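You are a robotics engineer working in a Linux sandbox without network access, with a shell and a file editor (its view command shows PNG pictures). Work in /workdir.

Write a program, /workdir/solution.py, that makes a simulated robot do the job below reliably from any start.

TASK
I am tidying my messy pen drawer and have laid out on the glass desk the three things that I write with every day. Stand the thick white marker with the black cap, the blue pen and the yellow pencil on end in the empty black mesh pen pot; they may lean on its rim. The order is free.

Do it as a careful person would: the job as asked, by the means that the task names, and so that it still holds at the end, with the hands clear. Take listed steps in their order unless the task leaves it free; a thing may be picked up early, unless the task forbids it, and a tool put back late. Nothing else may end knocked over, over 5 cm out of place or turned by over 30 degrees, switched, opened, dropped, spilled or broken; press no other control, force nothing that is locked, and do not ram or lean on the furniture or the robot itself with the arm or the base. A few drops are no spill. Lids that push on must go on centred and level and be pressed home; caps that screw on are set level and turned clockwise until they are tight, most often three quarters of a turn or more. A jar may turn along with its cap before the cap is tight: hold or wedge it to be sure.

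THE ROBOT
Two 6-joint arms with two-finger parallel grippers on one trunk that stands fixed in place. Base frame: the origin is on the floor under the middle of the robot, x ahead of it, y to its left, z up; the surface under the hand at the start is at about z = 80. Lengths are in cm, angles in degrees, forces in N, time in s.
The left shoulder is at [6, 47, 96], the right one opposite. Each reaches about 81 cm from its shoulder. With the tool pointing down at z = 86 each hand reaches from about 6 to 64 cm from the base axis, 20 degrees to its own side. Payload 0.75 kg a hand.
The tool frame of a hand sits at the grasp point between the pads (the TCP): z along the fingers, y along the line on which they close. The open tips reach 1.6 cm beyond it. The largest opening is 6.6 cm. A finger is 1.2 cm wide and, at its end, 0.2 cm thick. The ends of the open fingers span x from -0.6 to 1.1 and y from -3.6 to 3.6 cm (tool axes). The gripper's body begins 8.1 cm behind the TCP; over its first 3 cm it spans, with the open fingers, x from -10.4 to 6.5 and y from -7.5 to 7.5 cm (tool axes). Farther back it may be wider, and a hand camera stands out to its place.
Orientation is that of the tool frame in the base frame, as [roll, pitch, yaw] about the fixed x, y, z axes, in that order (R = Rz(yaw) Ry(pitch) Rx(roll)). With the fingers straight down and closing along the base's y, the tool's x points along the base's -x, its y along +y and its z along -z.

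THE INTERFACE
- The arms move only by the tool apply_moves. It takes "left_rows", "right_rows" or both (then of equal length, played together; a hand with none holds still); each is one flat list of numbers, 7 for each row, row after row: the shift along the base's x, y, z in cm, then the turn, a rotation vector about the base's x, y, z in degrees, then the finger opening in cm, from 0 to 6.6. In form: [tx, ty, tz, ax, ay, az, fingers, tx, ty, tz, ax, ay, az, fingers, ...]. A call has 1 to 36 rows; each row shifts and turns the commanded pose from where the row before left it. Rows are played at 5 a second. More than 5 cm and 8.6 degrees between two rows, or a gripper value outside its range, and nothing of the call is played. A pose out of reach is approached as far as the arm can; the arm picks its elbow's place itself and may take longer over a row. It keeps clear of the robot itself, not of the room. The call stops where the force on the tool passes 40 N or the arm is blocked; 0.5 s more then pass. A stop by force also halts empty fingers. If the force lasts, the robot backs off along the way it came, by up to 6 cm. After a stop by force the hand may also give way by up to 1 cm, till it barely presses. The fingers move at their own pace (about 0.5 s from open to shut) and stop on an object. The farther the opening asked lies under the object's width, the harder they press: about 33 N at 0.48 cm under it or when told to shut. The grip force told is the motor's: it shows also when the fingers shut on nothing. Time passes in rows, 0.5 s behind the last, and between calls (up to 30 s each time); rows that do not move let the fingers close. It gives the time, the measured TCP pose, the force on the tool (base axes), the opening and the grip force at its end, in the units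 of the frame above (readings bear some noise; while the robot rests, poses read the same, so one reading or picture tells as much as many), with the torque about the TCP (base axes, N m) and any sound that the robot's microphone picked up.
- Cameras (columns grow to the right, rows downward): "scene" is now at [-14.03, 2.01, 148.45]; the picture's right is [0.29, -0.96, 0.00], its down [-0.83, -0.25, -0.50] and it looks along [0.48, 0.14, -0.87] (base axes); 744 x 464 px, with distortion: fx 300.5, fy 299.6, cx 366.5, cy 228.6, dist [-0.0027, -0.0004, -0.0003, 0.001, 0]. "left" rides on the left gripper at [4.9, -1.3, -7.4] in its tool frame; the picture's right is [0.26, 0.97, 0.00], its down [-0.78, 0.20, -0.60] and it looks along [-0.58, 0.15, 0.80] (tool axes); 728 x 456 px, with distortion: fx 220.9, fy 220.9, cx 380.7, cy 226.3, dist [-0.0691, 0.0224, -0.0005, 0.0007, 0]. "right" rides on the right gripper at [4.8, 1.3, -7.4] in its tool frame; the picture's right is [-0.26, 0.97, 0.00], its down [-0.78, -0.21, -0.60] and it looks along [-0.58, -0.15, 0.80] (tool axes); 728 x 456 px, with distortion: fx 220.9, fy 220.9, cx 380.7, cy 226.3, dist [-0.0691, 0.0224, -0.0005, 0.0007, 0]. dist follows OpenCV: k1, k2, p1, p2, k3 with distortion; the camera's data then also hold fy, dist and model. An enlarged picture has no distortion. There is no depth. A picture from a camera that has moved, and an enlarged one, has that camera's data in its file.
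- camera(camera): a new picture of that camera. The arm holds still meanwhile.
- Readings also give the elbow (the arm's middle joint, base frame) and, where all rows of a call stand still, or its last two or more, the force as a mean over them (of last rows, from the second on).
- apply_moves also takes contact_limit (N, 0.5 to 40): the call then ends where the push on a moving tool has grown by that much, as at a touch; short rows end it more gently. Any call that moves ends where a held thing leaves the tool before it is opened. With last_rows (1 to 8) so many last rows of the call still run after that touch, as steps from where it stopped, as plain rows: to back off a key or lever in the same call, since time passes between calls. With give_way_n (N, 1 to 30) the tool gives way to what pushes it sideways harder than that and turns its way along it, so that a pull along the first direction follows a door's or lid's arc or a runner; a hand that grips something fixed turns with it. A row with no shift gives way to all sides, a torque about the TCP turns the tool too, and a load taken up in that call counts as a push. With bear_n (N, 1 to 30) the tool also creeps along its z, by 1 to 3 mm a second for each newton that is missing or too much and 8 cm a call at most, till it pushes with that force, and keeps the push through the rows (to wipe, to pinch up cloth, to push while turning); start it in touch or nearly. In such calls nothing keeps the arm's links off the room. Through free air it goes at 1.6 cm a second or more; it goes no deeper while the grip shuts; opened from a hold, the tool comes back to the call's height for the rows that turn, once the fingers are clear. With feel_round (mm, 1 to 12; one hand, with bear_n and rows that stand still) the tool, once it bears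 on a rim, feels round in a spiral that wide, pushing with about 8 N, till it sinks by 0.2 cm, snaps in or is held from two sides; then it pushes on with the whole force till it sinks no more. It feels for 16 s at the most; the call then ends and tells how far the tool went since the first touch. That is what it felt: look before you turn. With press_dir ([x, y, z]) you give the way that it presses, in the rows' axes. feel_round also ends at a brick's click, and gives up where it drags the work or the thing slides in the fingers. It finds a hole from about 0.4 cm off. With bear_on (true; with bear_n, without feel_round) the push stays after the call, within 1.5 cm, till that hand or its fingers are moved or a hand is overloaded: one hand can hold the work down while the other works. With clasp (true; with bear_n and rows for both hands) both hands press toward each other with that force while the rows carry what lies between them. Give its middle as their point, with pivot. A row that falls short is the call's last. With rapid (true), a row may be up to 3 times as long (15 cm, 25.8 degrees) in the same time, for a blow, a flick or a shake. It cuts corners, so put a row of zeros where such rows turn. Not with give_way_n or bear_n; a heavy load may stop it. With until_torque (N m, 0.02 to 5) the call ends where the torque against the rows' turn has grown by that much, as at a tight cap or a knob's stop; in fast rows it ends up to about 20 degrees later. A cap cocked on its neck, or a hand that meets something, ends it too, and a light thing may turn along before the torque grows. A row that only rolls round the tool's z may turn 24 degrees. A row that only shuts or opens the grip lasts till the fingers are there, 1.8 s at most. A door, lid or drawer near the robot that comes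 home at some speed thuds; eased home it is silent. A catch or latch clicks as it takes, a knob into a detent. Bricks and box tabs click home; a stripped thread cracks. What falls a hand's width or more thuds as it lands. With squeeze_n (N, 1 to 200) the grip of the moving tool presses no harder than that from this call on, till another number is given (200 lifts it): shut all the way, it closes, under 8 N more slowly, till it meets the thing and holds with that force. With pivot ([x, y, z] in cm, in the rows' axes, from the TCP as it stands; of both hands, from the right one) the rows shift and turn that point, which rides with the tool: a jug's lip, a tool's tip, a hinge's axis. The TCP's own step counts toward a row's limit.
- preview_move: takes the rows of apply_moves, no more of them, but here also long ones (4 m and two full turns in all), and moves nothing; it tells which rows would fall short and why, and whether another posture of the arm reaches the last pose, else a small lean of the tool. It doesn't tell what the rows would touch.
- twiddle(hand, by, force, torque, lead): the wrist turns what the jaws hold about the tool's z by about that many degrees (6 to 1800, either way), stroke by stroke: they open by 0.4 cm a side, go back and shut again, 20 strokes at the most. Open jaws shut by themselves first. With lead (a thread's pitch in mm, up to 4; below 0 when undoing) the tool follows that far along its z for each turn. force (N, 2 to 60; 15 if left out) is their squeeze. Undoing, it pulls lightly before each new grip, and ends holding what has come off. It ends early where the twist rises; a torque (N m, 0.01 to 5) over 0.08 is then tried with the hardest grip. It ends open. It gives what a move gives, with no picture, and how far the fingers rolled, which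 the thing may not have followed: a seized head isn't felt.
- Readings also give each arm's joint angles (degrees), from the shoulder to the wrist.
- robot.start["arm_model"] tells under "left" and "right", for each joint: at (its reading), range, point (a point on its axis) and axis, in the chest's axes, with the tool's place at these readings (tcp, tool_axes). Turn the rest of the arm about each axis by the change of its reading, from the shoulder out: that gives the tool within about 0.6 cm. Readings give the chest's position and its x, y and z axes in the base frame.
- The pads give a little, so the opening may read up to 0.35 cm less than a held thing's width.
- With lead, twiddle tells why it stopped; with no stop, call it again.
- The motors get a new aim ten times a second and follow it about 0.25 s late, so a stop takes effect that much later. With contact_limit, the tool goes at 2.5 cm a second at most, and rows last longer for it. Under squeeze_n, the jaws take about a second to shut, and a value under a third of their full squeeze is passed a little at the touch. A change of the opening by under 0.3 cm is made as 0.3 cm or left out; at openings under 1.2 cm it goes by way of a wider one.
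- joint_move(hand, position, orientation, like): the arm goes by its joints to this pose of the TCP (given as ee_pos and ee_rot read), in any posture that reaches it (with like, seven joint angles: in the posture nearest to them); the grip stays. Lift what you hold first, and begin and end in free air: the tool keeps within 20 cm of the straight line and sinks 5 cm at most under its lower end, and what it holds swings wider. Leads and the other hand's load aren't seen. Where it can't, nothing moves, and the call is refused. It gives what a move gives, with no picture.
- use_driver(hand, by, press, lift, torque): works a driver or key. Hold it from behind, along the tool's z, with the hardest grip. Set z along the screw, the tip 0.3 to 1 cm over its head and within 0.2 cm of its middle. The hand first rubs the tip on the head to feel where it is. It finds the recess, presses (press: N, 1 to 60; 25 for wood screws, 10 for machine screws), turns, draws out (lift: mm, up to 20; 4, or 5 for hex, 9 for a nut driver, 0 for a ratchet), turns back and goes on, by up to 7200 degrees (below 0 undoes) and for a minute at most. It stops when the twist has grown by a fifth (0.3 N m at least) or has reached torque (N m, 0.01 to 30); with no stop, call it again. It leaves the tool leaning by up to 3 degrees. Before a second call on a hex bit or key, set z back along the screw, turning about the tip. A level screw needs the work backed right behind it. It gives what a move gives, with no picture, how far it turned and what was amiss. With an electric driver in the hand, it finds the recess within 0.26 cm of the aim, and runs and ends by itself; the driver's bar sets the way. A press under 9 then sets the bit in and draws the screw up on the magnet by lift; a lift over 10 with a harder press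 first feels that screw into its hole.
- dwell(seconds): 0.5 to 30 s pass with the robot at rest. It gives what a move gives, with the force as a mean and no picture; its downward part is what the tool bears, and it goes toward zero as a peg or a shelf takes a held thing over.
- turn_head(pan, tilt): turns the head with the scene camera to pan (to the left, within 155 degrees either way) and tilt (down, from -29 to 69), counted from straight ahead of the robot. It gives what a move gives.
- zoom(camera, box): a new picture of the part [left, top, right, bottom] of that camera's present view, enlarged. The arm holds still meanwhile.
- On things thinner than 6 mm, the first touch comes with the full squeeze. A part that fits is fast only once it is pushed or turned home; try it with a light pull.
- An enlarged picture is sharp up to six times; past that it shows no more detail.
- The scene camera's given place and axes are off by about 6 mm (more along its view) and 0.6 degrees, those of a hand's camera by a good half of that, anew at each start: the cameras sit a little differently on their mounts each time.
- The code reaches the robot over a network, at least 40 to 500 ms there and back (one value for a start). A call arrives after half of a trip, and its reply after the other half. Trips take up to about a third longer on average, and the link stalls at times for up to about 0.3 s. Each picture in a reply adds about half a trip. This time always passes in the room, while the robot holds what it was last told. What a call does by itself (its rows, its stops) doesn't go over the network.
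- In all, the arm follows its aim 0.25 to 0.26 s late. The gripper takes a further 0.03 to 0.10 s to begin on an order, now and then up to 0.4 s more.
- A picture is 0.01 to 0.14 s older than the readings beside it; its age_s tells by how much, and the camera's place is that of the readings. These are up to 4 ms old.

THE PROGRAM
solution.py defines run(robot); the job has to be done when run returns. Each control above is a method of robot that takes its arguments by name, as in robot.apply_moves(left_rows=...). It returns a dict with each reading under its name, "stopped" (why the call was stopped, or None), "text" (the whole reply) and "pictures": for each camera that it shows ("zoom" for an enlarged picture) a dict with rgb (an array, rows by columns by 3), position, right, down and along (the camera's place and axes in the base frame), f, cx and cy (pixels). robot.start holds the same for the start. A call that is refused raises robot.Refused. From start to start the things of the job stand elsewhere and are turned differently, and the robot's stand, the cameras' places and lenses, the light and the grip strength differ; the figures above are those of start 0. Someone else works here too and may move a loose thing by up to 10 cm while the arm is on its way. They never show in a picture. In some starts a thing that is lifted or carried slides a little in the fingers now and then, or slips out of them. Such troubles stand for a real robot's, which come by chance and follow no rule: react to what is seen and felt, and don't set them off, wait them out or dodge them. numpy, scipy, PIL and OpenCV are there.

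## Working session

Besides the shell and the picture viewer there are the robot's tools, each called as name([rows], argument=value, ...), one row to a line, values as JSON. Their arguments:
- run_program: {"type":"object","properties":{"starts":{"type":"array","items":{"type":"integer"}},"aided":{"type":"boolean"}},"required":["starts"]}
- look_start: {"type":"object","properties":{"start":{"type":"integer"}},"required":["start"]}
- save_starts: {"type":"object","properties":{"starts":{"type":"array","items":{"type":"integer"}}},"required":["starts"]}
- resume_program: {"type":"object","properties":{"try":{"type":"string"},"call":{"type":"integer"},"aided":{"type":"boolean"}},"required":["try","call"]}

Start 0 reads:
time_s: 0.0
left_ee_pos: [36.94, 19.54, 101.23]
left_ee_rot: [179.6, -0.6, -180.0]
left_force: [-0.1, 0.0, 0.2]
left_wrist_torque: [-0.04, -0.07, 0.02]
left_grip_width: 6.6
left_grasp_force: 0.1
left_joint angles: [41.6, 11.4, 0.0, 84.4, 0.1, 84.9, 41.5]
left_elbow: [14.8, 39.19, 124.22]
right_ee_pos: [33.91, -10.09, 98.94]
right_ee_rot: [-179.4, -0.4, -179.9]
right_force: [-0.2, 0.4, -0.7]
right_wrist_torque: [0.0, 0.0, 0.02]
right_grip_width: 6.6
right_grasp_force: 0.0
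right_joint angles: [52.9, 21.8, 0.0, 73.5, 0.0, 85.5, 52.8]
right_elbow: [16.01, -33.71, 121.58]
chest position: [0.0, 0.0, 95.99]
chest axes: [[1.0, -0.0002, 0.0], [0.0002, 1.0, 0.0], [0.0, 0.0, 1.0]]
head pan, tilt: [16.8, 60.0]
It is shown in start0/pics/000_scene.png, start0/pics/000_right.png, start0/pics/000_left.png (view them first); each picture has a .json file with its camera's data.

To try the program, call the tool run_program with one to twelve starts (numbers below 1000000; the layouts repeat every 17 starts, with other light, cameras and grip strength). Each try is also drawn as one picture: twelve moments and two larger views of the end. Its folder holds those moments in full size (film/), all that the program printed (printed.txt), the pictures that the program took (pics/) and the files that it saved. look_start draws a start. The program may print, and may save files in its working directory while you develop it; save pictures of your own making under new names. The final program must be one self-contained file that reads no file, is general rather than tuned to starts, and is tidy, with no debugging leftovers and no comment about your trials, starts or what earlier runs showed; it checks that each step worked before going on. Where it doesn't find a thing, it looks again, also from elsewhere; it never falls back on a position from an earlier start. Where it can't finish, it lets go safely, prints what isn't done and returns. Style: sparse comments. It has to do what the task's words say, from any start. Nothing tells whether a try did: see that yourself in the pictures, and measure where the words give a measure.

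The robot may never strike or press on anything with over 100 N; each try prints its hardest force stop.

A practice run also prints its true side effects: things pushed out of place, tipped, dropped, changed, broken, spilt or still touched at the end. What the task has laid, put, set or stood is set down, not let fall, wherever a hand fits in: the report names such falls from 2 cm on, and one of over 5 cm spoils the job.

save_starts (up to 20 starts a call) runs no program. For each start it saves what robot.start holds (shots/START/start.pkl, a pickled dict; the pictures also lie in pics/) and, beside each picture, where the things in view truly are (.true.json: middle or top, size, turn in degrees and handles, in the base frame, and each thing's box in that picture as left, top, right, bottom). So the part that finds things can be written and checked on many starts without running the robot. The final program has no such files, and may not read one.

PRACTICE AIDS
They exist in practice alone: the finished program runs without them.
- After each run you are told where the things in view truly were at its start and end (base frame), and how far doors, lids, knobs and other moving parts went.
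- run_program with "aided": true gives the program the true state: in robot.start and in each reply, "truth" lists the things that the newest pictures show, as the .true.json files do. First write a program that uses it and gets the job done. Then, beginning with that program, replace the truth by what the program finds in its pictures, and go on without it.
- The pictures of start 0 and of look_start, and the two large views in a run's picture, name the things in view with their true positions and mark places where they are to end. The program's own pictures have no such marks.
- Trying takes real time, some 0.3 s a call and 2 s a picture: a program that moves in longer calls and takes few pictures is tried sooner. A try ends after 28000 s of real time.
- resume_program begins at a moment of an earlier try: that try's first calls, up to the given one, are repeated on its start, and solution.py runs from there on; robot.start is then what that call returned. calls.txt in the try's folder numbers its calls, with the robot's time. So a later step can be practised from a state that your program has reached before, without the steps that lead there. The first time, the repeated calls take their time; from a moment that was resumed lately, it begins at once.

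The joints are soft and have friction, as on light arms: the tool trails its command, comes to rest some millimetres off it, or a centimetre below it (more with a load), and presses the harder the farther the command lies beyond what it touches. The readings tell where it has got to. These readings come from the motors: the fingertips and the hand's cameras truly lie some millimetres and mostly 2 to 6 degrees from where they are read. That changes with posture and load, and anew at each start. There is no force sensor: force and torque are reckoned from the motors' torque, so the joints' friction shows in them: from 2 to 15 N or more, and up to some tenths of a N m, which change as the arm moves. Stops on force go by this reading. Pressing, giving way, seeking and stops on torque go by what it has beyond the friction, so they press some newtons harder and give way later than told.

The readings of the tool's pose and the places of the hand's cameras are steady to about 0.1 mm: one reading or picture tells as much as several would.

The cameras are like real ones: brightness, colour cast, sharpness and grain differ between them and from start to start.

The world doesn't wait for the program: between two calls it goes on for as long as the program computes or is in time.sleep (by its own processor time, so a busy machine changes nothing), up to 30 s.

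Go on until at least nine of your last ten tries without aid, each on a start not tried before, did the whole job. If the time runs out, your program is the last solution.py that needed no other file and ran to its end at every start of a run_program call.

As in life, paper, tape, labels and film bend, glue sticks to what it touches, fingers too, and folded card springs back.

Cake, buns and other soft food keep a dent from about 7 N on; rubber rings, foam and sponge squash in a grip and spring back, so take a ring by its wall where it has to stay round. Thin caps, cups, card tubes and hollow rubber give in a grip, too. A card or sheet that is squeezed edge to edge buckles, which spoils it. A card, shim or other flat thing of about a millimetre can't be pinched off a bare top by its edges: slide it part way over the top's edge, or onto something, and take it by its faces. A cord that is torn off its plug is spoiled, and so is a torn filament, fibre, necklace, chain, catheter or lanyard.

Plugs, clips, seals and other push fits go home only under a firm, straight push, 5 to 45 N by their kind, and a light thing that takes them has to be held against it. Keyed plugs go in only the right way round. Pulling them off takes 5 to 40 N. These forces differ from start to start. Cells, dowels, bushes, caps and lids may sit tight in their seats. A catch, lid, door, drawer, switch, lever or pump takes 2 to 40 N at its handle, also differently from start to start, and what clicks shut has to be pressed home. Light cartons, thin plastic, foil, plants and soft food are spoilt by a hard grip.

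```bash
cd /workdir; ls -laR . | head -50; cat start0/pics/*.json; nproc; python3 -V; pip list 2>/dev/null
```

```text
.:
total 16
drwxr-xr-x  4 agent agent 4096 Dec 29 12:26 .
drwxr-xr-x 22 root  root  4096 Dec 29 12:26 ..
drwxr-xr-x  2 agent agent 4096 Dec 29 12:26 pics
drwxr-xr-x  3 agent agent 4096 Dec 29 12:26 start0

./pics:
total 8
drwxr-xr-x 2 agent agent 4096 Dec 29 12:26 .
drwxr-xr-x 4 agent agent 4096 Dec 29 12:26 ..

./start0:
total 12
drwxr-xr-x 3 agent agent 4096 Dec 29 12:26 .
drwxr-xr-x 4 agent agent 4096 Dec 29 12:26 ..
drwxr-xr-x 2 agent agent 4096 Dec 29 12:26 pics

./start0/pics:
total 1416
drwxr-xr-x 2 agent agent   4096 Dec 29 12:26 .
drwxr-xr-x 3 agent agent   4096 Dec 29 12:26 ..
-rw-r--r-- 1 agent agent    275 Jan  1  1970 000_left.json
-rw-r--r-- 1 agent agent 466853 Jan  1  1970 000_left.png
-rw-r--r-- 1 agent agent    275 Jan  1  1970 000_right.json
-rw-r--r-- 1 agent agent 481176 Jan  1  1970 000_right.png
-rw-r--r-- 1 agent agent    273 Jan  1  1970 000_scene.json
-rw-r--r-- 1 agent agent 478828 Jan  1  1970 000_scene.png
{"position": [32.16, 18.17, 108.69], "right": [-0.2549, 0.9669, 0.0089], "down": [0.7822, 0.2009, 0.5898], "along": [0.5684, 0.1573, -0.8075], "f": 220.9, "cx": 380.7, "cy": 226.3, "fy": 220.9, "dist": [-0.0691, 0.0224, -0.0005, 0.0007, 0], "model": "radial", "age_s": 0.044}{"position": [29.14, -8.75, 106.38], "right": [0.2547, 0.967, -0.0141], "down": [0.7808, -0.1969, 0.5928], "along": [0.5704, -0.162, -0.8052], "f": 220.9, "cx": 380.7, "cy": 226.3, "fy": 220.9, "dist": [-0.0691, 0.0224, -0.0005, 0.0007, 0], "model": "radial", "age_s": 0.044}{"position": [-14.03, 2.01, 148.45], "right": [0.288, -0.9576, 0.0], "down": [-0.8294, -0.2494, -0.4999], "along": [0.4787, 0.144, -0.8661], "f": 300.5, "cx": 366.5, "cy": 228.6, "fy":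 299.6, "dist": [-0.0027, -0.0004, -0.0003, 0.001, 0], "model": "radial", "age_s": 0.017}2
Python 3.13.15
```

View /workdir/start0/pics/000_scene.png

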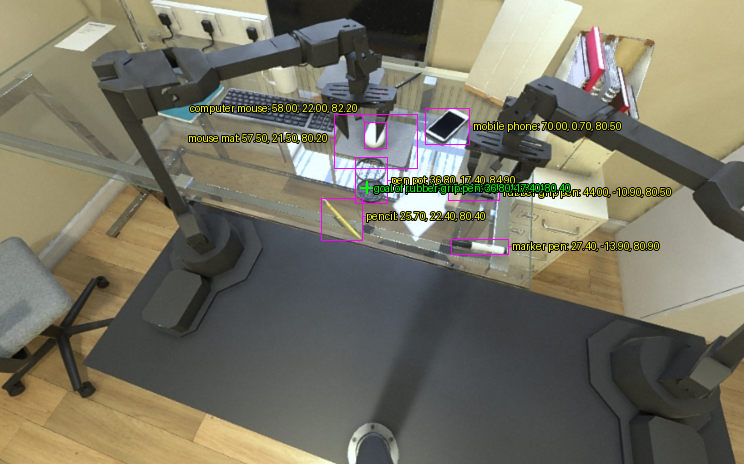

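View /workdir/start0/pics/000_right.png

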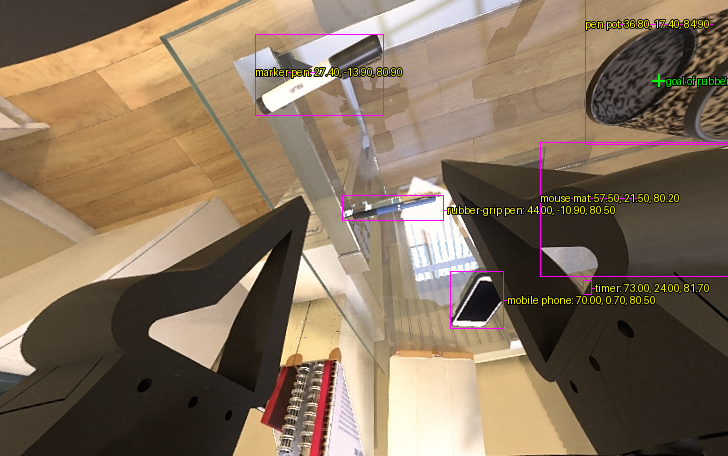

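View /workdir/start0/pics/000_left.png

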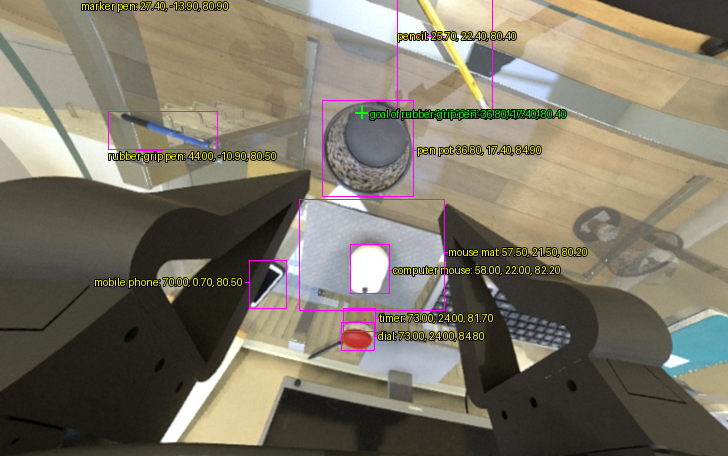

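save_starts(starts=[0,1,2,3,4,5,6,7,8,9,10,11,12,13,14,15,16])

```text
shots/0: start.pkl, pics/000_scene.true.json, pics/000_right.true.json, pics/000_left.true.json
shots/1: start.pkl, pics/000_scene.true.json, pics/000_right.true.json, pics/000_left.true.json
shots/2: start.pkl, pics/000_scene.true.json, pics/000_right.true.json, pics/000_left.true.json
shots/3: start.pkl, pics/000_scene.true.json, pics/000_right.true.json, pics/000_left.true.json
shots/4: start.pkl, pics/000_scene.true.json, pics/000_right.true.json, pics/000_left.true.json
shots/5: start.pkl, pics/000_scene.true.json, pics/000_right.true.json, pics/000_left.true.json
shots/6: start.pkl, pics/000_scene.true.json, pics/000_right.true.json, pics/000_left.true.json
shots/7: start.pkl, pics/000_scene.true.json, pics/000_right.true.json, pics/000_left.true.json
shots/8: start.pkl, pics/000_scene.true.json, pics/000_right.true.json, pics/000_left.true.json
shots/9: start.pkl, pics/000_scene.true.json, pics/000_right.true.json, pics/000_left.true.json
shots/10: start.pkl, pics/000_scene.true.json, pics/000_right.true.json, pics/000_left.true.json
shots/11: start.pkl, pics/000_scene.true.json, pics/000_right.true.json, pics/000_left.true.json
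shots/12: start.pkl, pics/000_scene.true.json, pics/000_right.true.json, pics/000_left.true.json
shots/13: start.pkl, pics/000_scene.true.json, pics/000_right.true.json, pics/000_left.true.json
shots/14: start.pkl, pics/000_scene.true.json, pics/000_right.true.json, pics/000_left.true.json
shots/15: start.pkl, pics/000_scene.true.json, pics/000_right.true.json, pics/000_left.true.json
shots/16: start.pkl, pics/000_scene.true.json, pics/000_right.true.json, pics/000_left.true.json
```

```bash
cd /workdir; ls -R shots | head -40; python3 -c "
import numpy, scipy, cv2, PIL; print(numpy.__version__, scipy.__version__, cv2.__version__, PIL.__version__)"; python3 -c "import matplotlib"; python3 -c "import torch"; python3 -c "import sklearn"; which gcc g++ cc; free -g
```

```text
shots:
0
1
10
11
12
13
14
15
16
2
3
4
5
6
7
8
9

shots/0:
pics
start.pkl

shots/0/pics:
000_left.json
000_left.png
000_left.true.json
000_right.json
000_right.png
000_right.true.json
000_scene.json
000_scene.png
000_scene.true.json

shots/1:
pics
start.pkl

shots/1/pics:
000_left.json
2.3.5 1.16.1 4.12.0 12.3.0
               total        used        free      shared  buff/cache   available
Mem:               3           0           3           0           0           3
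Swap:              0           0           0Traceback (most recent call last):
  File "<string>", line 1, in <module>
    import matplotlib
ModuleNotFoundError: No module named 'matplotlib'
Traceback (most recent call last):
  File "<string>", line 1, in <module>
    import torch
ModuleNotFoundError: No module named 'torch'
Traceback (most recent call last):
  File "<string>", line 1, in <module>
    import sklearn
ModuleNotFoundError: No module named 'sklearn'
which: no gcc in (/usr/local/sbin:/usr/local/bin:/usr/sbin:/usr/bin:/sbin:/bin)
which: no g++ in (/usr/local/sbin:/usr/local/bin:/usr/sbin:/usr/bin:/sbin:/bin)
which: no cc in (/usr/local/sbin:/usr/local/bin:/usr/sbin:/usr/bin:/sbin:/bin)
```

```bash
cd /workdir; cat shots/0/pics/000_scene.true.json; echo; python3 -c "
import pickle,json
d=pickle.load(open('shots/0/start.pkl','rb'))
for k,v in d.items():
    if k=='pictures':
        for c,p in v.items(): print(c,{a:(b.shape if hasattr(b,'shape') and b.ndim>1 else b) for a,b in p.items()})
    else: print(k,repr(v))
"
```

```text
{"time_s": 0.0, "things": [{"name": "marker pen", "centre": [27.4, -13.9, 80.9], "size": [13.5, 2.0, 1.8], "yaw": 96.0, "tilt": 0, "foot_top_z": [80.0, 81.8], "box": [451, 239, 508, 254]}, {"name": "pen pot", "top": [36.8, 17.4, 80.4], "size": [5.5, 5.5], "yaw": -86.0}, {"name": "pencil", "centre": [25.7, 22.4, 80.4], "size": [17.2, 0.8, 0.8], "yaw": -123.0, "tilt": 0, "foot_top_z": [80.0, 80.8], "box": [321, 198, 362, 240]}, {"name": "rubber-grip pen", "centre": [44.0, -10.9, 80.5], "size": [14.2, 1.2, 1.0], "yaw": -92.0, "tilt": 0, "foot_top_z": [80.0, 81.0], "box": [448, 186, 499, 200]}, {"name": "pen pot", "centre": [36.8, 17.4, 84.9], "size": [8.0, 8.0, 9.8], "yaw": -86.0, "tilt": 0, "foot_top_z": [80.0, 89.8], "box": [355, 157, 387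, 203]}, {"name": "computer mouse", "centre": [58.0, 22.0, 82.2], "size": [6.3, 11.2, 3.8], "yaw": -82.0, "tilt": 0, "foot_top_z": [80.3, 84.1], "box": [364, 122, 386, 148]}, {"name": "mouse mat", "centre": [57.5, 21.5, 80.2], "size": [23.0, 19.0, 0.3], "yaw": -90.0, "tilt": 0, "foot_top_z": [80.0, 80.3], "box": [334, 114, 417, 168]}, {"name": "dial", "centre": [73.0, 24.0, 84.8], "moves": "turns", "axis": [0.0, 0.0, -1.0], "pivot": [73.0, 24.0, 83.9], "now": 0.0, "shut_open": [0.0, 355.0]}, {"name": "timer", "centre": [73.0, 24.0, 81.7], "size": [6.2, 6.2, 3.4], "yaw": -100.0, "tilt": 0, "foot_top_z": [80.0, 83.4]}, {"name": "mobile phone", "centre": [70.0, 0.7, 80.5], "size": [8.1, 16.0, 1.0], "yaw": -115.0, "tilt": 0, "foot_top_z": [80.0, 80.9], "box": [425, 108, 469, 144]}]}
stopped None
text 'time_s: 0.0\nleft_ee_pos: [36.94, 19.54, 101.23]\nleft_ee_rot: [179.6, -0.6, -180.0]\nleft_force: [-0.1, 0.0, 0.2]\nleft_wrist_torque: [-0.04, -0.07, 0.02]\nleft_grip_width: 6.6\nleft_grasp_force: 0.1\nleft_joint angles: [41.6, 11.4, 0.0, 84.4, 0.1, 84.9, 41.5]\nleft_elbow: [14.8, 39.19, 124.22]\nright_ee_pos: [33.91, -10.09, 98.94]\nright_ee_rot: [-179.4, -0.4, -179.9]\nright_force: [-0.2, 0.4, -0.7]\nright_wrist_torque: [0.0, 0.0, 0.02]\nright_grip_width: 6.6\nright_grasp_force: 0.0\nright_joint angles: [52.9, 21.8, 0.0, 73.5, 0.0, 85.5, 52.8]\nright_elbow: [16.01, -33.71, 121.58]\nchest position: [0.0, 0.0, 95.99]\nchest axes: [[1.0, -0.0002, 0.0], [0.0002, 1.0, 0.0], [0.0, 0.0, 1.0]]\nhead pan, tilt: [16.8, 60.0]'
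time_s 0.0
left_ee_pos [36.94, 19.54, 101.23]
left_ee_rot [179.6, -0.6, -180.0]
left_force [-0.1, 0.0, 0.2]
left_wrist_torque [-0.04, -0.07, 0.02]
left_grip_width 6.6
left_grasp_force 0.1
left_joint angles [41.6, 11.4, 0.0, 84.4, 0.1, 84.9, 41.5]
left_elbow [14.8, 39.19, 124.22]
right_ee_pos [33.91, -10.09, 98.94]
right_ee_rot [-179.4, -0.4, -179.9]
right_force [-0.2, 0.4, -0.7]
right_wrist_torque [0.0, 0.0, 0.02]
right_grip_width 6.6
right_grasp_force 0.0
right_joint angles [52.9, 21.8, 0.0, 73.5, 0.0, 85.5, 52.8]
right_elbow [16.01, -33.71, 121.58]
chest position [0.0, 0.0, 95.99]
chest axes [[1.0, -0.0002, 0.0], [0.0002, 1.0, 0.0], [0.0, 0.0, 1.0]]
head pan, tilt [16.8, 60.0]
scene {'position': array([-14.03,   2.01, 148.45]), 'right': array([ 0.288 , -0.9576,  0.    ]), 'down': array([-0.8294, -0.2494, -0.4999]), 'along': array([ 0.4787,  0.144 , -0.8661]), 'f': 300.5, 'cx': 366.5, 'cy': 228.6, 'fy': 299.6, 'dist': array([-0.0027, -0.0004, -0.0003,  0.001 ,  0.    ]), 'model': 'radial', 'age_s': 0.017, 'rgb': (464, 744, 3)}
right {'position': array([ 29.14,  -8.75, 106.38]), 'right': array([ 0.2547,  0.967 , -0.0141]), 'down': array([ 0.7808, -0.1969,  0.5928]), 'along': array([ 0.5704, -0.162 , -0.8052]), 'f': 220.9, 'cx': 380.7, 'cy': 226.3, 'fy': 220.9, 'dist': array([-0.0691,  0.0224, -0.0005,  0.0007,  0.    ]), 'model': 'radial', 'age_s': 0.044, 'rgb': (456, 728, 3)}
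left {'position': array([ 32.16,  18.17, 108.69]), 'right': array([-0.2549,  0.9669,  0.0089]), 'down': array([0.7822, 0.2009, 0.5898]), 'along': array([ 0.5684,  0.1573, -0.8075]), 'f': 220.9, 'cx': 380.7, 'cy': 226.3, 'fy': 220.9, 'dist': array([-0.0691,  0.0224, -0.0005,  0.0007,  0.    ]), 'model': 'radial', 'age_s': 0.044, 'rgb': (456, 728, 3)}
arm_model {'left': {'at': [41.56, 11.43, 0.0, 84.42, 0.08, 84.9, 41.48], 'range': [[-175.0, 175.0], [-104.0, 70.0], [0.0, 0.0], [2.0, 178.0], [-175.0, 175.0], [-105.0, 126.0], [-175.0, 175.0]], 'point': [[6.0, 47.0, -4.8], [6.0, 47.0, 0.0], [6.0, 47.0, 0.0], [14.82, 39.18, 28.22], [29.7, 25.98, 26.19], [37.15, 19.38, 25.17], [37.03, 19.46, 14.7]], 'axis': [[0.0, 0.0, -1.0], [0.6634, 0.7482, 0.0], [0.0, 0.0, 0.0], [0.6634, 0.7482, 0.0], [-0.7443, 0.66, 0.1019], [0.6633, 0.7483, -0.0014], [0.0107, -0.0076, 0.9999]], 'slides': [False, False, False, False, False, False, False], 'tcp': [36.94, 19.54, 5.2], 'tool_axes': [[-1.0, 0.0005, 0.0099], [0.0006, 1.0, 0.0076], [-0.0099, 0.0076, -0.9999]]}, 'right': {'at': [52.92, 21.78, 0.0, 73.49, 0.0, 85.54, 52.78], 'range': [[-175.0, 175.0], [-104.0, 70.0], [0.0, 0.0], [2.0, 178.0], [-175.0, 175.0], [-105.0, 126.0], [-175.0, 175.0]], 'point': [[6.0, -47.0, -4.81], [6.0, -47.0, 0.0], [6.0, -47.0, 0.0], [16.05, -33.71, 25.65], [28.05, -17.82, 23.81], [34.06, -9.87, 22.89], [33.97, -9.99, 12.42]], 'axis': [[0.0, 0.0, 1.0], [-0.7978, 0.6029, 0.0], [0.0, 0.0, 0.0], [-0.7978, 0.6029, 0.0], [0.6004, 0.7944, -0.0919], [-0.7978, 0.6029, 0.0], [-0.0085, -0.0112, -0.9999]], 'slides': [False, False, False, False, False, False, False], 'tcp': [33.89, -10.1, 2.92], 'tool_axes': [[-1.0, -0.0016, 0.0078], [-0.0017, 0.9999, -0.0112], [-0.0077, -0.0112, -0.9999]]}}
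```

```bash
cd /workdir; python3 -c "
import cv2,numpy as np
for cam in ['scene']:
  for g,r in enumerate([range(0,6),range(6,12),range(12,17)]):
    ims=[cv2.putText(cv2.imread(f'shots/{i}/pics/000_{cam}.png'),str(i),(10,30),0,1,(0,0,255),2) for i in r]
    ims=[cv2.resize(i,(744,464)) for i in ims]
    while len(ims)<6: ims.append(ims[0]*0)
    cv2.imwrite(f'/tmp/m_{cam}{g}.png',np.vstack([np.hstack(ims[k:k+2]) for k in (0,2,4)]))
"
```

```text
(no output)
```

View /tmp/m_scene0.png

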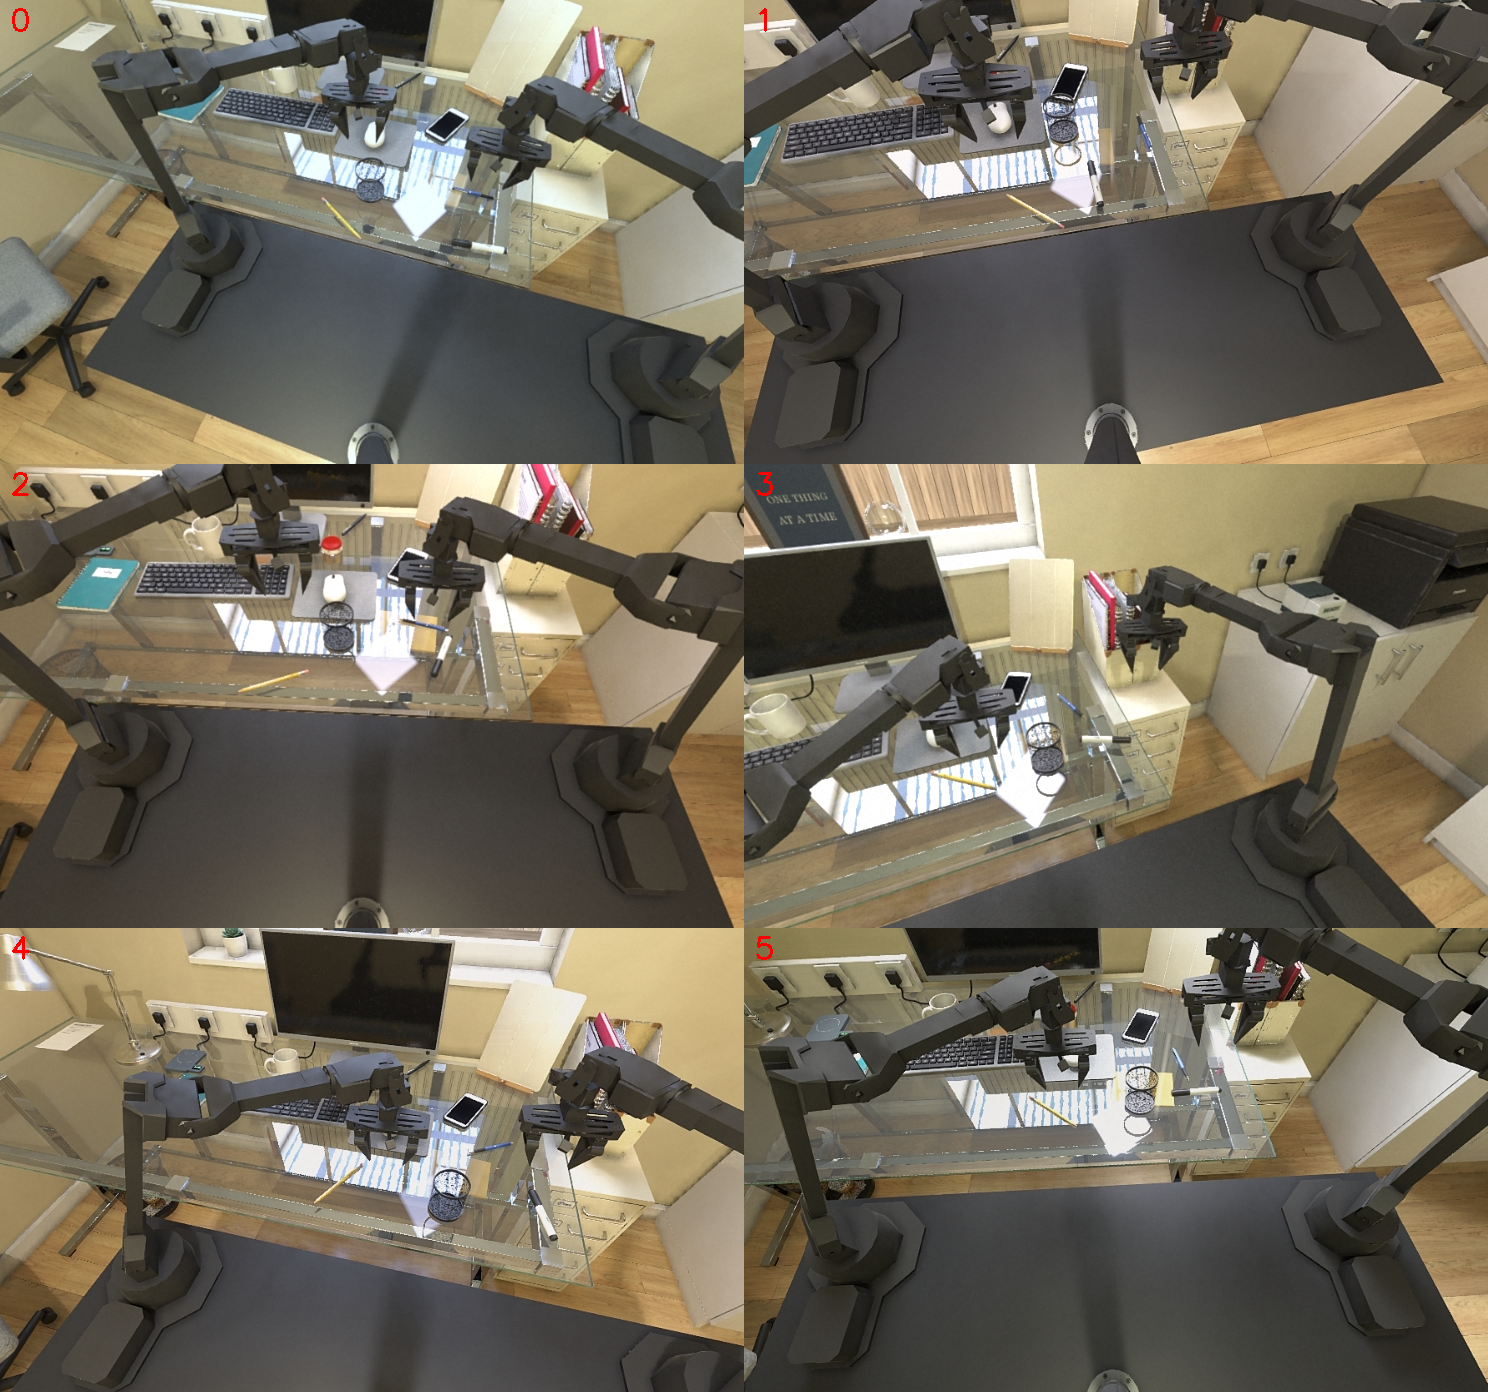

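View /tmp/m_scene1.png

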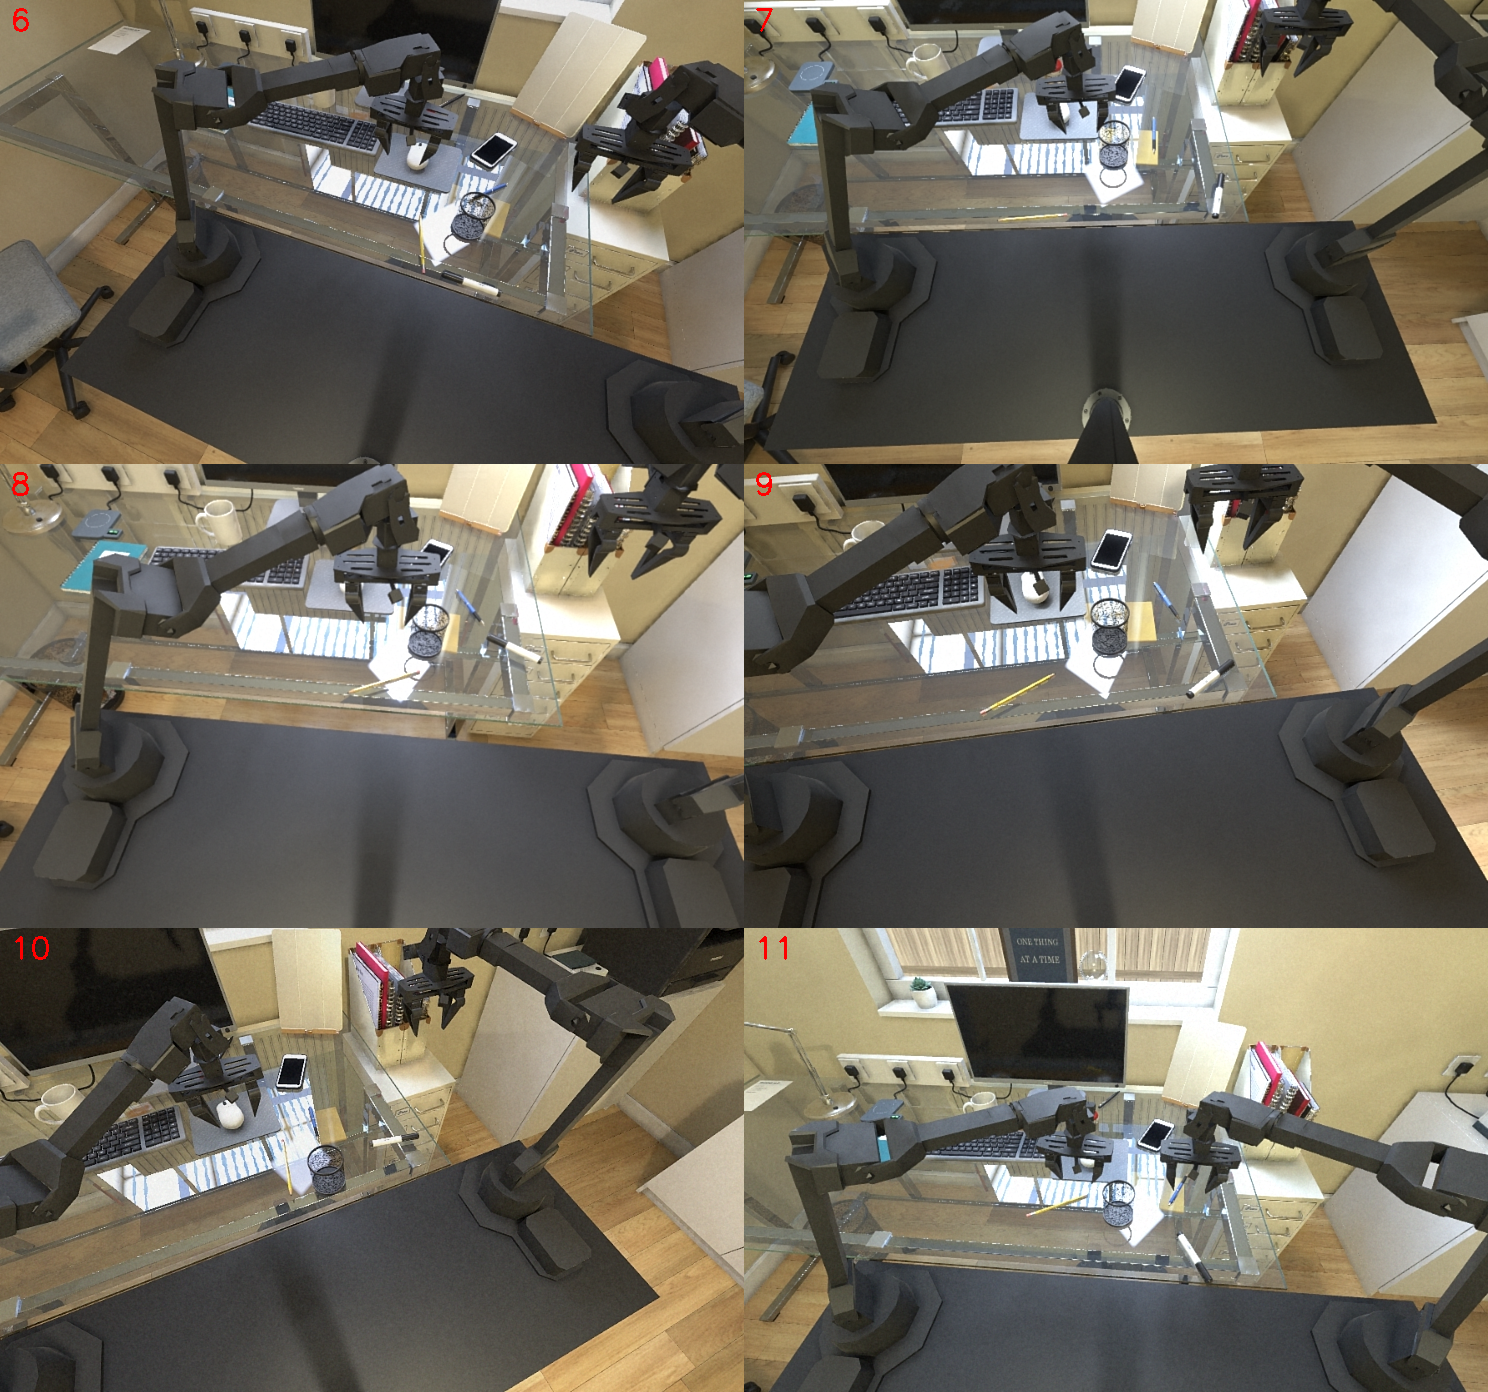

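```bash
cd /workdir; python3 -c "
import json,pickle,numpy as np
for i in range(17):
    T={}
    for c in ['scene','left','right']:
        for t in json.load(open(f'shots/{i}/pics/000_{c}.true.json'))['things']:
            if 'centre' in t: T[t['name']]=t
    d=pickle.load(open(f'shots/{i}/start.pkl','rb'))
    print(i,'L',d['left_ee_pos'],'R',d['right_ee_pos'],'cam',d['pictures']['scene']['position'],d['head pan, tilt'],d['chest position'],d['arm_model']['left']['point'][1], d['pictures']['scene']['rgb'].shape, d['pictures']['left']['f'])
    print('   ',' | '.join(f\"{n[:6]} {t['centre']} {t.get('yaw')}\" for n,t in T.items() if n in ('marker pen','pencil','rubber-grip pen','pen pot')))
    print('   ',' | '.join(f\"{n} {t['centre']}\" for n,t in T.items() if n not in ('marker pen','pencil','rubber-grip pen','pen pot','dial','timer')), [T[n]['size'] for n in ('marker pen','pencil','rubber-grip pen','pen pot') if n in T] if i<5 else '')
"
```

```text
0 L [36.94, 19.54, 101.23] R [33.91, -10.09, 98.94] cam [-14.03   2.01 148.45] [16.8, 60.0] [0.0, 0.0, 95.99] [6.0, 47.0, 0.0] (464, 744, 3) 220.9
    marker [27.4, -13.9, 80.9] 96.0 | pencil [25.7, 22.4, 80.4] -123.0 | rubber [44.0, -10.9, 80.5] -92.0 | pen po [36.8, 17.4, 84.9] -86.0
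    computer mouse [58.0, 22.0, 82.2] | mouse mat [57.5, 21.5, 80.2] | mobile phone [70.0, 0.7, 80.5] [[13.5, 2.0, 1.8], [17.2, 0.8, 0.8], [14.2, 1.2, 1.0], [8.0, 8.0, 9.8]]
1 L [26.89, 10.9, 107.31] R [34.72, -23.36, 103.07] cam [-14.2   -1.22 148.12] [-10.7, 62.7] [0.01, 0.02, 96.01] [6.0, 47.0, 0.0] (464, 744, 3) 220.9
    marker [32.0, -6.0, 80.9] 2.0 | pencil [27.1, 9.8, 80.4] 48.0 | rubber [47.0, -21.9, 80.5] 4.0 | pen po [50.8, -0.1, 84.9] -96.0
    computer mouse [58.0, 17.0, 82.2] | mouse mat [57.5, 16.5, 80.2] [[13.5, 2.0, 1.8], [17.2, 0.8, 0.8], [14.2, 1.2, 1.0], [8.0, 8.0, 9.8]]
2 L [31.35, 16.54, 106.52] R [33.58, -11.23, 98.97] cam [-13.71   0.33 148.49] [2.7, 59.7] [-0.0, -0.0, 95.99] [6.0, 47.0, 0.0] (464, 744, 3) 220.9
    marker [36.7, -17.0, 80.9] 159.0 | pencil [27.2, 23.8, 80.4] 113.0 | rubber [47.1, -12.7, 80.5] 75.0 | pen po [41.1, 9.3, 84.9] 127.0
    computer mouse [58.0, 12.0, 82.2] | mouse mat [57.5, 11.5, 80.2] | mobile phone [70.0, -9.3, 80.5] | yellow order book cover [60.1, -9.9, 63.0] [[13.5, 2.0, 1.8], [17.2, 0.8, 0.8], [14.2, 1.2, 1.0], [8.0, 8.0, 9.8]]
3 L [35.14, 4.35, 101.56] R [45.34, -33.32, 103.19] cam [-12.37  -3.04 151.08] [-20.1, 41.1] [0.01, -0.0, 95.99] [6.0, 47.0, 0.0] (464, 744, 3) 220.9
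    marker [45.7, -23.4, 80.9] -112.0 | pencil [45.8, 12.3, 80.4] -125.0 | rubber [61.3, -18.6, 80.5] -159.0 | pen po [44.9, -7.9, 84.9] -123.0
    computer mouse [63.0, 17.0, 82.2] | mouse mat [62.5, 16.5, 80.2] [[13.5, 2.0, 1.8], [17.2, 0.8, 0.8], [14.2, 1.2, 1.0], [8.0, 8.0, 9.8]]
4 L [34.33, 8.7, 98.87] R [35.88, -21.49, 103.07] cam [-12.55   1.87 150.19] [13.0, 47.0] [-0.02, 0.01, 96.01] [6.0, 47.0, 0.0] (464, 744, 3) 220.9
    marker [40.4, -28.3, 80.9] 17.0 | pencil [38.9, 21.0, 80.4] 151.0 | rubber [60.2, -16.6, 80.5] 119.0 | pen po [37.5, -6.0, 84.9] -78.0
    computer mouse [63.0, 12.0, 82.2] | mouse mat [62.5, 11.5, 80.2] [[13.5, 2.0, 1.8], [17.2, 0.8, 0.8], [14.2, 1.2, 1.0], [8.0, 8.0, 9.8]]
5 L [34.65, 7.02, 98.85] R [35.43, -22.27, 107.5] cam [-13.56  -0.32 148.64] [-2.5, 58.5] [0.02, -0.01, 96.0] [6.0, 47.0, 0.0] (464, 744, 3) 220.9
    marker [46.2, -26.3, 80.9] 92.0 | pencil [42.3, 12.7, 80.4] -131.0 | rubber [57.2, -23.9, 80.5] -170.0 | pen po [43.6, -10.7, 84.9] 96.0
    computer mouse [63.0, 7.0, 82.2] | mouse mat [62.5, 6.5, 80.2] 
6 L [33.49, 11.71, 104.49] R [34.97, -22.94, 105.87] cam [-13.78   2.58 148.89] [20.4, 56.4] [0.01, -0.0, 95.99] [6.0, 47.0, 0.0] (464, 744, 3) 220.9
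    marker [22.6, -10.2, 80.9] 89.0 | pencil [29.6, 3.2, 80.4] 18.0 | rubber [52.2, -9.9, 80.5] 137.0 | pen po [38.4, -6.7, 84.9] 62.0
    computer mouse [58.0, 12.0, 82.2] | mouse mat [57.5, 11.5, 80.2] 
7 L [35.15, 4.24, 98.72] R [41.4, -37.43, 106.93] cam [-14.16  -0.22 147.7 ] [-1.9, 64.2] [-0.0, 0.02, 96.0] [6.0, 47.0, 0.0] (464, 744, 3) 220.9
    marker [27.4, -30.6, 80.9] -17.0 | pencil [22.5, 17.2, 80.4] 94.0 | rubber [48.4, -15.6, 80.5] 175.0 | pen po [41.4, -3.8, 84.9] 97.0
    computer mouse [58.0, 12.0, 82.2] | mouse mat [57.5, 11.5, 80.2] | mobile phone [70.0, -9.3, 80.5] 
8 L [28.93, 1.9, 105.07] R [36.03, -33.19, 111.66] cam [-13.54   0.67 148.68] [5.4, 58.1] [-0.01, -0.02, 96.01] [6.0, 47.0, 0.0] (464, 744, 3) 220.9
    marker [44.3, -28.9, 80.9] 62.0 | pencil [32.2, 0.9, 80.4] 115.0 | rubber [57.0, -19.2, 80.5] -152.0 | pen po [43.9, -7.9, 84.9] 13.0
    computer mouse [63.0, 12.0, 82.2] | mouse mat [62.5, 11.5, 80.2] 
9 L [28.76, 3.94, 105.81] R [32.8, -26.0, 110.39] cam [-13.75  -1.12 148.53] [-9.1, 59.3] [0.0, -0.0, 96.01] [6.0, 47.0, 0.0] (464, 744, 3) 220.9
    marker [25.8, -29.2, 80.9] -58.0 | pencil [28.2, 11.7, 80.4] -64.0 | rubber [49.6, -24.7, 80.5] -165.0 | pen po [39.5, -9.2, 84.9] -28.0
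    computer mouse [58.0, 7.0, 82.2] | mouse mat [57.5, 6.5, 80.2] 
10 L [35.38, 2.86, 102.54] R [39.52, -41.43, 108.02] cam [-13.73  -3.06 149.16] [-23.7, 54.4] [0.0, -0.02, 96.0] [6.0, 47.0, 0.0] (464, 744, 3) 220.9
    marker [32.0, -31.6, 80.9] -101.0 | pencil [35.8, -2.9, 80.4] 171.0 | rubber [46.7, -13.7, 80.5] 173.0 | pen po [27.4, -11.3, 84.9] 124.0
    computer mouse [58.0, 7.0, 82.2] | mouse mat [57.5, 6.5, 80.2] | mobile phone [70.0, -14.3, 80.5] 
11 L [33.55, 11.39, 98.92] R [32.81, -13.24, 99.04] cam [-12.18   0.66 150.48] [4.4, 45.1] [0.0, 0.01, 96.0] [6.0, 47.0, 0.0] (464, 744, 3) 220.9
    marker [25.7, -16.6, 80.9] -154.0 | pencil [38.5, 18.7, 80.4] -62.0 | rubber [46.9, -15.1, 80.5] -28.0 | pen po [36.9, 2.0, 84.9] -85.0
    computer mouse [58.0, 12.0, 82.2] | mouse mat [57.5, 11.5, 80.2] | mobile phone [70.0, -9.3, 80.5] 
12 L [35.33, 2.32, 98.77] R [29.35, -19.77, 110.54] cam [-11.97  -0.78 150.88] [-5.2, 42.4] [0.01, -0.0, 96.0] [6.0, 47.0, 0.0] (464, 744, 3) 220.9
    marker [34.9, -30.6, 80.9] 99.0 | pencil [36.2, 12.1, 80.4] -134.0 | rubber [47.6, -15.3, 80.5] 39.0 | pen po [31.0, -4.7, 84.9] 106.0
    computer mouse [58.0, 12.0, 82.2] | mouse mat [57.5, 11.5, 80.2] | mobile phone [70.0, -9.2, 80.5] 
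13 L [34.41, 8.27, 98.87] R [43.02, -32.64, 105.33] cam [-14.23  -2.46 148.42] [-20.8, 60.2] [0.0, -0.02, 96.0] [6.0, 47.0, 0.0] (464, 744, 3) 220.9
    marker [35.4, -31.1, 80.9] -44.0 | pencil [28.1, 17.1, 80.4] -176.0 | rubber [45.0, -17.4, 80.5] 172.0 | pen po [38.4, -1.7, 84.9] 143.0
    computer mouse [58.0, 12.0, 82.2] | mouse mat [57.5, 11.5, 80.2] | mobile phone [70.0, -9.2, 80.5] 
14 L [32.29, 14.63, 104.1] R [31.49, -16.31, 107.2] cam [-12.15   0.78 150.56] [5.2, 44.6] [-0.0, -0.0, 95.99] [6.0, 47.0, 0.0] (464, 744, 3) 220.9
    marker [29.8, -19.3, 80.9] -123.0 | pencil [34.9, 20.3, 80.4] -25.0 | rubber [52.5, -10.3, 80.5] -61.0 | pen po [42.1, 4.4, 84.9] -102.0
    computer mouse [63.0, 12.0, 82.2] | mouse mat [62.5, 11.5, 80.2] 
15 L [35.31, 2.82, 102.41] R [34.73, -23.35, 109.37] cam [-12.86   0.42 149.45] [3.0, 52.2] [0.01, 0.01, 95.99] [6.0, 47.0, 0.0] (464, 744, 3) 220.9
    marker [31.7, -15.7, 80.9] -9.0 | pencil [33.1, 15.8, 80.4] -100.0 | rubber [47.0, -29.5, 80.5] -21.0 | pen po [28.2, -4.7, 84.9] -21.0
    computer mouse [58.0, 12.0, 82.2] | mouse mat [57.5, 11.5, 80.2] | mobile phone [70.0, -9.3, 80.5] 
16 L [34.79, 6.46, 98.83] R [36.13, -30.7, 109.21] cam [-13.25  -1.42 149.12] [-10.8, 54.7] [-0.01, -0.02, 96.01] [6.0, 47.0, 0.0] (464, 744, 3) 220.9
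    marker [35.4, -23.4, 80.9] -68.0 | pencil [36.1, 16.9, 80.4] 36.0 | rubber [50.3, -21.7, 80.5] 69.0 | pen po [32.9, -8.8, 84.9] -178.0
    computer mouse [58.0, 12.0, 82.2] | mouse mat [57.5, 11.5, 80.2] | mobile phone [70.0, -9.2, 80.5] 
```

```bash
cd /workdir; cat > solution.py <<'E'
import numpy as np, time
def show(tag,r,h='right'):
    print(tag,r['time_s'],r[h+'_ee_pos'],r[h+'_ee_rot'],r[h+'_force'],r[h+'_grip_width'],r['stopped'],list(r.get('pictures',{})))
def run(robot):
    r=robot.start; show('start',r)
    print([m for m in dir(robot) if not m.startswith('__')])
    print(r.get('truth'))
    r=robot.apply_moves(right_rows=[0,0,0,0,0,0,6.6]*2); show('zero',r); print(r['text']); print(r.keys())
    r=robot.apply_moves(right_rows=[0,0,0,0,0,0,6.6]*2); show('zero',r)
    r=robot.apply_moves(right_rows=[0,-3,2,0,0,0,6.6]*5,left_rows=[0,3,2,0,0,0,6.6]*5); show('up',r); show('up',r,'left')
    r=robot.dwell(seconds=1); show('dwell',r)
    r=robot.turn_head(pan=0,tilt=52); show('head',r); print(r['text'])
    r=robot.zoom(camera='scene',box=[250,120,500,280]); print(r['text']); print({k:(v.shape if k=='rgb' else v) for k,v in r['pictures']['zoom'].items()})
    r=robot.zoom(camera='scene',box=[300,150,424,227])
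    r=robot.apply_moves(right_rows=[0,0,0,0,0,8.5,3]*10); show('yaw',r)
    r=robot.zoom(camera='scene',box=[400,20,640,220])
    r=robot.zoom(camera='left',box=[0,0,364,228]);print({k:(v.shape if k=='rgb' else v) for k,v in r['pictures']['zoom'].items()})
    r=robot.preview_move(right_rows=[0,0,0,0,-60,0,3]); print(r)
    r=robot.joint_move(hand='right',position=[40,-15,105],orientation=[180,-40,180]); show('jm',r); print(r['text'])
    r=robot.camera(camera='scene'); print(r['text'])
    for i in range(4):
        r=robot.apply_moves(right_rows=[0.3,0,0,0,0,0,3]); show('small',r)
    for i in range(4):
        r=robot.apply_moves(right_rows=[-0.3,0,0,0,0,0,3]); show('small',r)
E
```

```text
(no output)
```

run_program(starts=[0], aided=true)

```text
start 0: the program crashed; ended at 11 s after 12 calls; force stops 0; side effects: none; picture: runs/002_start0/film.png
truly, at the start (base frame, cm): marker pen middle [27.4, -13.9, 80.9], turned 96.0 degrees; pen pot top [36.8, 17.4, 80.4], turned -86.0 degrees; pencil middle [25.7, 22.4, 80.4], turned -123.0 degrees; rubber-grip pen middle [44.0, -10.9, 80.5], turned -92.0 degrees; pen pot middle [36.8, 17.4, 84.9], turned -86.0 degrees; computer mouse middle [58.0, 22.0, 82.2], turned -82.0 degrees; mouse mat middle [57.5, 21.5, 80.2], turned -90.0 degrees; dial middle [73.0, 24.0, 84.8], turned to 0.0 degrees (shut 0.0, open 355.0); timer middle [73.0, 24.0, 81.7], turned -100.0 degrees; mobile phone middle [70.0, 0.7, 80.5], turned -115.0 degrees
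truly, at the end (base frame, cm): marker pen middle [27.4, -13.9, 80.9], turned 96.0 degrees; pen pot top [36.8, 17.4, 80.4], turned -86.0 degrees; pencil middle [25.7, 22.4, 80.4], turned -123.0 degrees; rubber-grip pen middle [44.0, -10.9, 80.5], turned -92.0 degrees; pen pot middle [36.8, 17.4, 84.9], turned -86.0 degrees; computer mouse middle [58.0, 22.0, 82.2], turned -82.0 degrees; mouse mat middle [57.5, 21.5, 80.2], turned -90.0 degrees; keyboard middle [60.0, 56.5, 81.3], turned -88.0 degrees
truly, parts that move: dial turns from 0 (shut) to 355 (open) degrees: 0 at the start, 0 to 0 on the way, 0 at the end
0.0, 0.0], [0.0, 1.0, 0.0], [0.0, 0.0, 1.0]]
head pan, tilt: [0.0, 51.9]
2.87 times; it has an f, cx and cy of its own
{'position': array([-12.82,  -0.  , 149.5 ]), 'right': array([-1.e-04, -1.e+00,  0.e+00]), 'down': array([-7.871e-01,  1.000e-04, -6.168e-01]), 'along': array([ 6.168e-01, -1.000e-04, -7.871e-01]), 'f': 863.5, 'cx': 348.0, 'cy': 313.3, 'age_s': 0.021, 'rgb': (462, 744, 3)}
yaw 10.3 [33.99, -25.02, 108.76] [178.1, -1.1, -95.3] [-5.4, -4.6, -8.3] 2.99 None []
{'position': array([ 32.61,  32.93, 118.39]), 'right': array([-0.2562,  0.9665,  0.0151]), 'down': array([0.7926, 0.2011, 0.5757]), 'along': array([ 0.5534,  0.1594, -0.8175]), 'f': 417.5, 'cx': 742.4, 'cy': 449.4, 'age_s': 0.014, 'rgb': (453, 728, 3)}
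{'stopped': None, 'text': 'every row is in reach', 'every row is in reach': '', 'truth': [{'name': 'marker pen', 'centre': [27.4, -13.9, 80.9], 'size': [13.5, 2.0, 1.8], 'yaw': 96.0, 'tilt': 0, 'foot_top_z': [80.0, 81.8]}, {'name': 'pen pot', 'top': [36.8, 17.4, 80.4], 'size': [5.5, 5.5], 'yaw': -86.0}, {'name': 'pencil', 'centre': [25.7, 22.4, 80.4], 'size': [17.2, 0.8, 0.8], 'yaw': -123.0, 'tilt': 0, 'foot_top_z': [80.0, 80.8]}, {'name': 'rubber-grip pen', 'centre': [44.0, -10.9, 80.5], 'size': [14.2, 1.2, 1.0], 'yaw': -92.0, 'tilt': 0, 'foot_top_z': [80.0, 81.0]}, {'name': 'pen pot', 'centre': [36.8, 17.4, 84.9], 'size': [8.0, 8.0, 9.8], 'yaw': -86.0, 'tilt': 0, 'foot_top_z': [80.0, 89.8]}, {'name': 'computer mouse', 'centre': [58.0, 22.0, 82.2], 'size': [6.3, 11.2, 3.8], 'yaw': -82.0, 'tilt': 0, 'foot_top_z': [80.3, 84.1]}, {'name': 'mouse mat', 'centre': [57.5, 21.5, 80.2], 'size': [23.0, 19.0, 0.3], 'yaw': -90.0, 'tilt': 0, 'foot_top_z': [80.0, 80.3]}, {'name': 'keyboard', 'centre': [60.0, 56.5, 81.3], 'size': [44.0, 13.5, 2.6], 'yaw': -88.0, 'tilt': 0, 'foot_top_z': [80.0, 82.6]}], 'pictures': {}}
Traceback (most recent call last):
  File "solution.py", line 19, in run
    r=robot.joint_move(hand='right',position=[40,-15,105],orientation=[180,-40,180]); show('jm',r); print(r['text'])
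Refused: it found no way there; nothing moved
```

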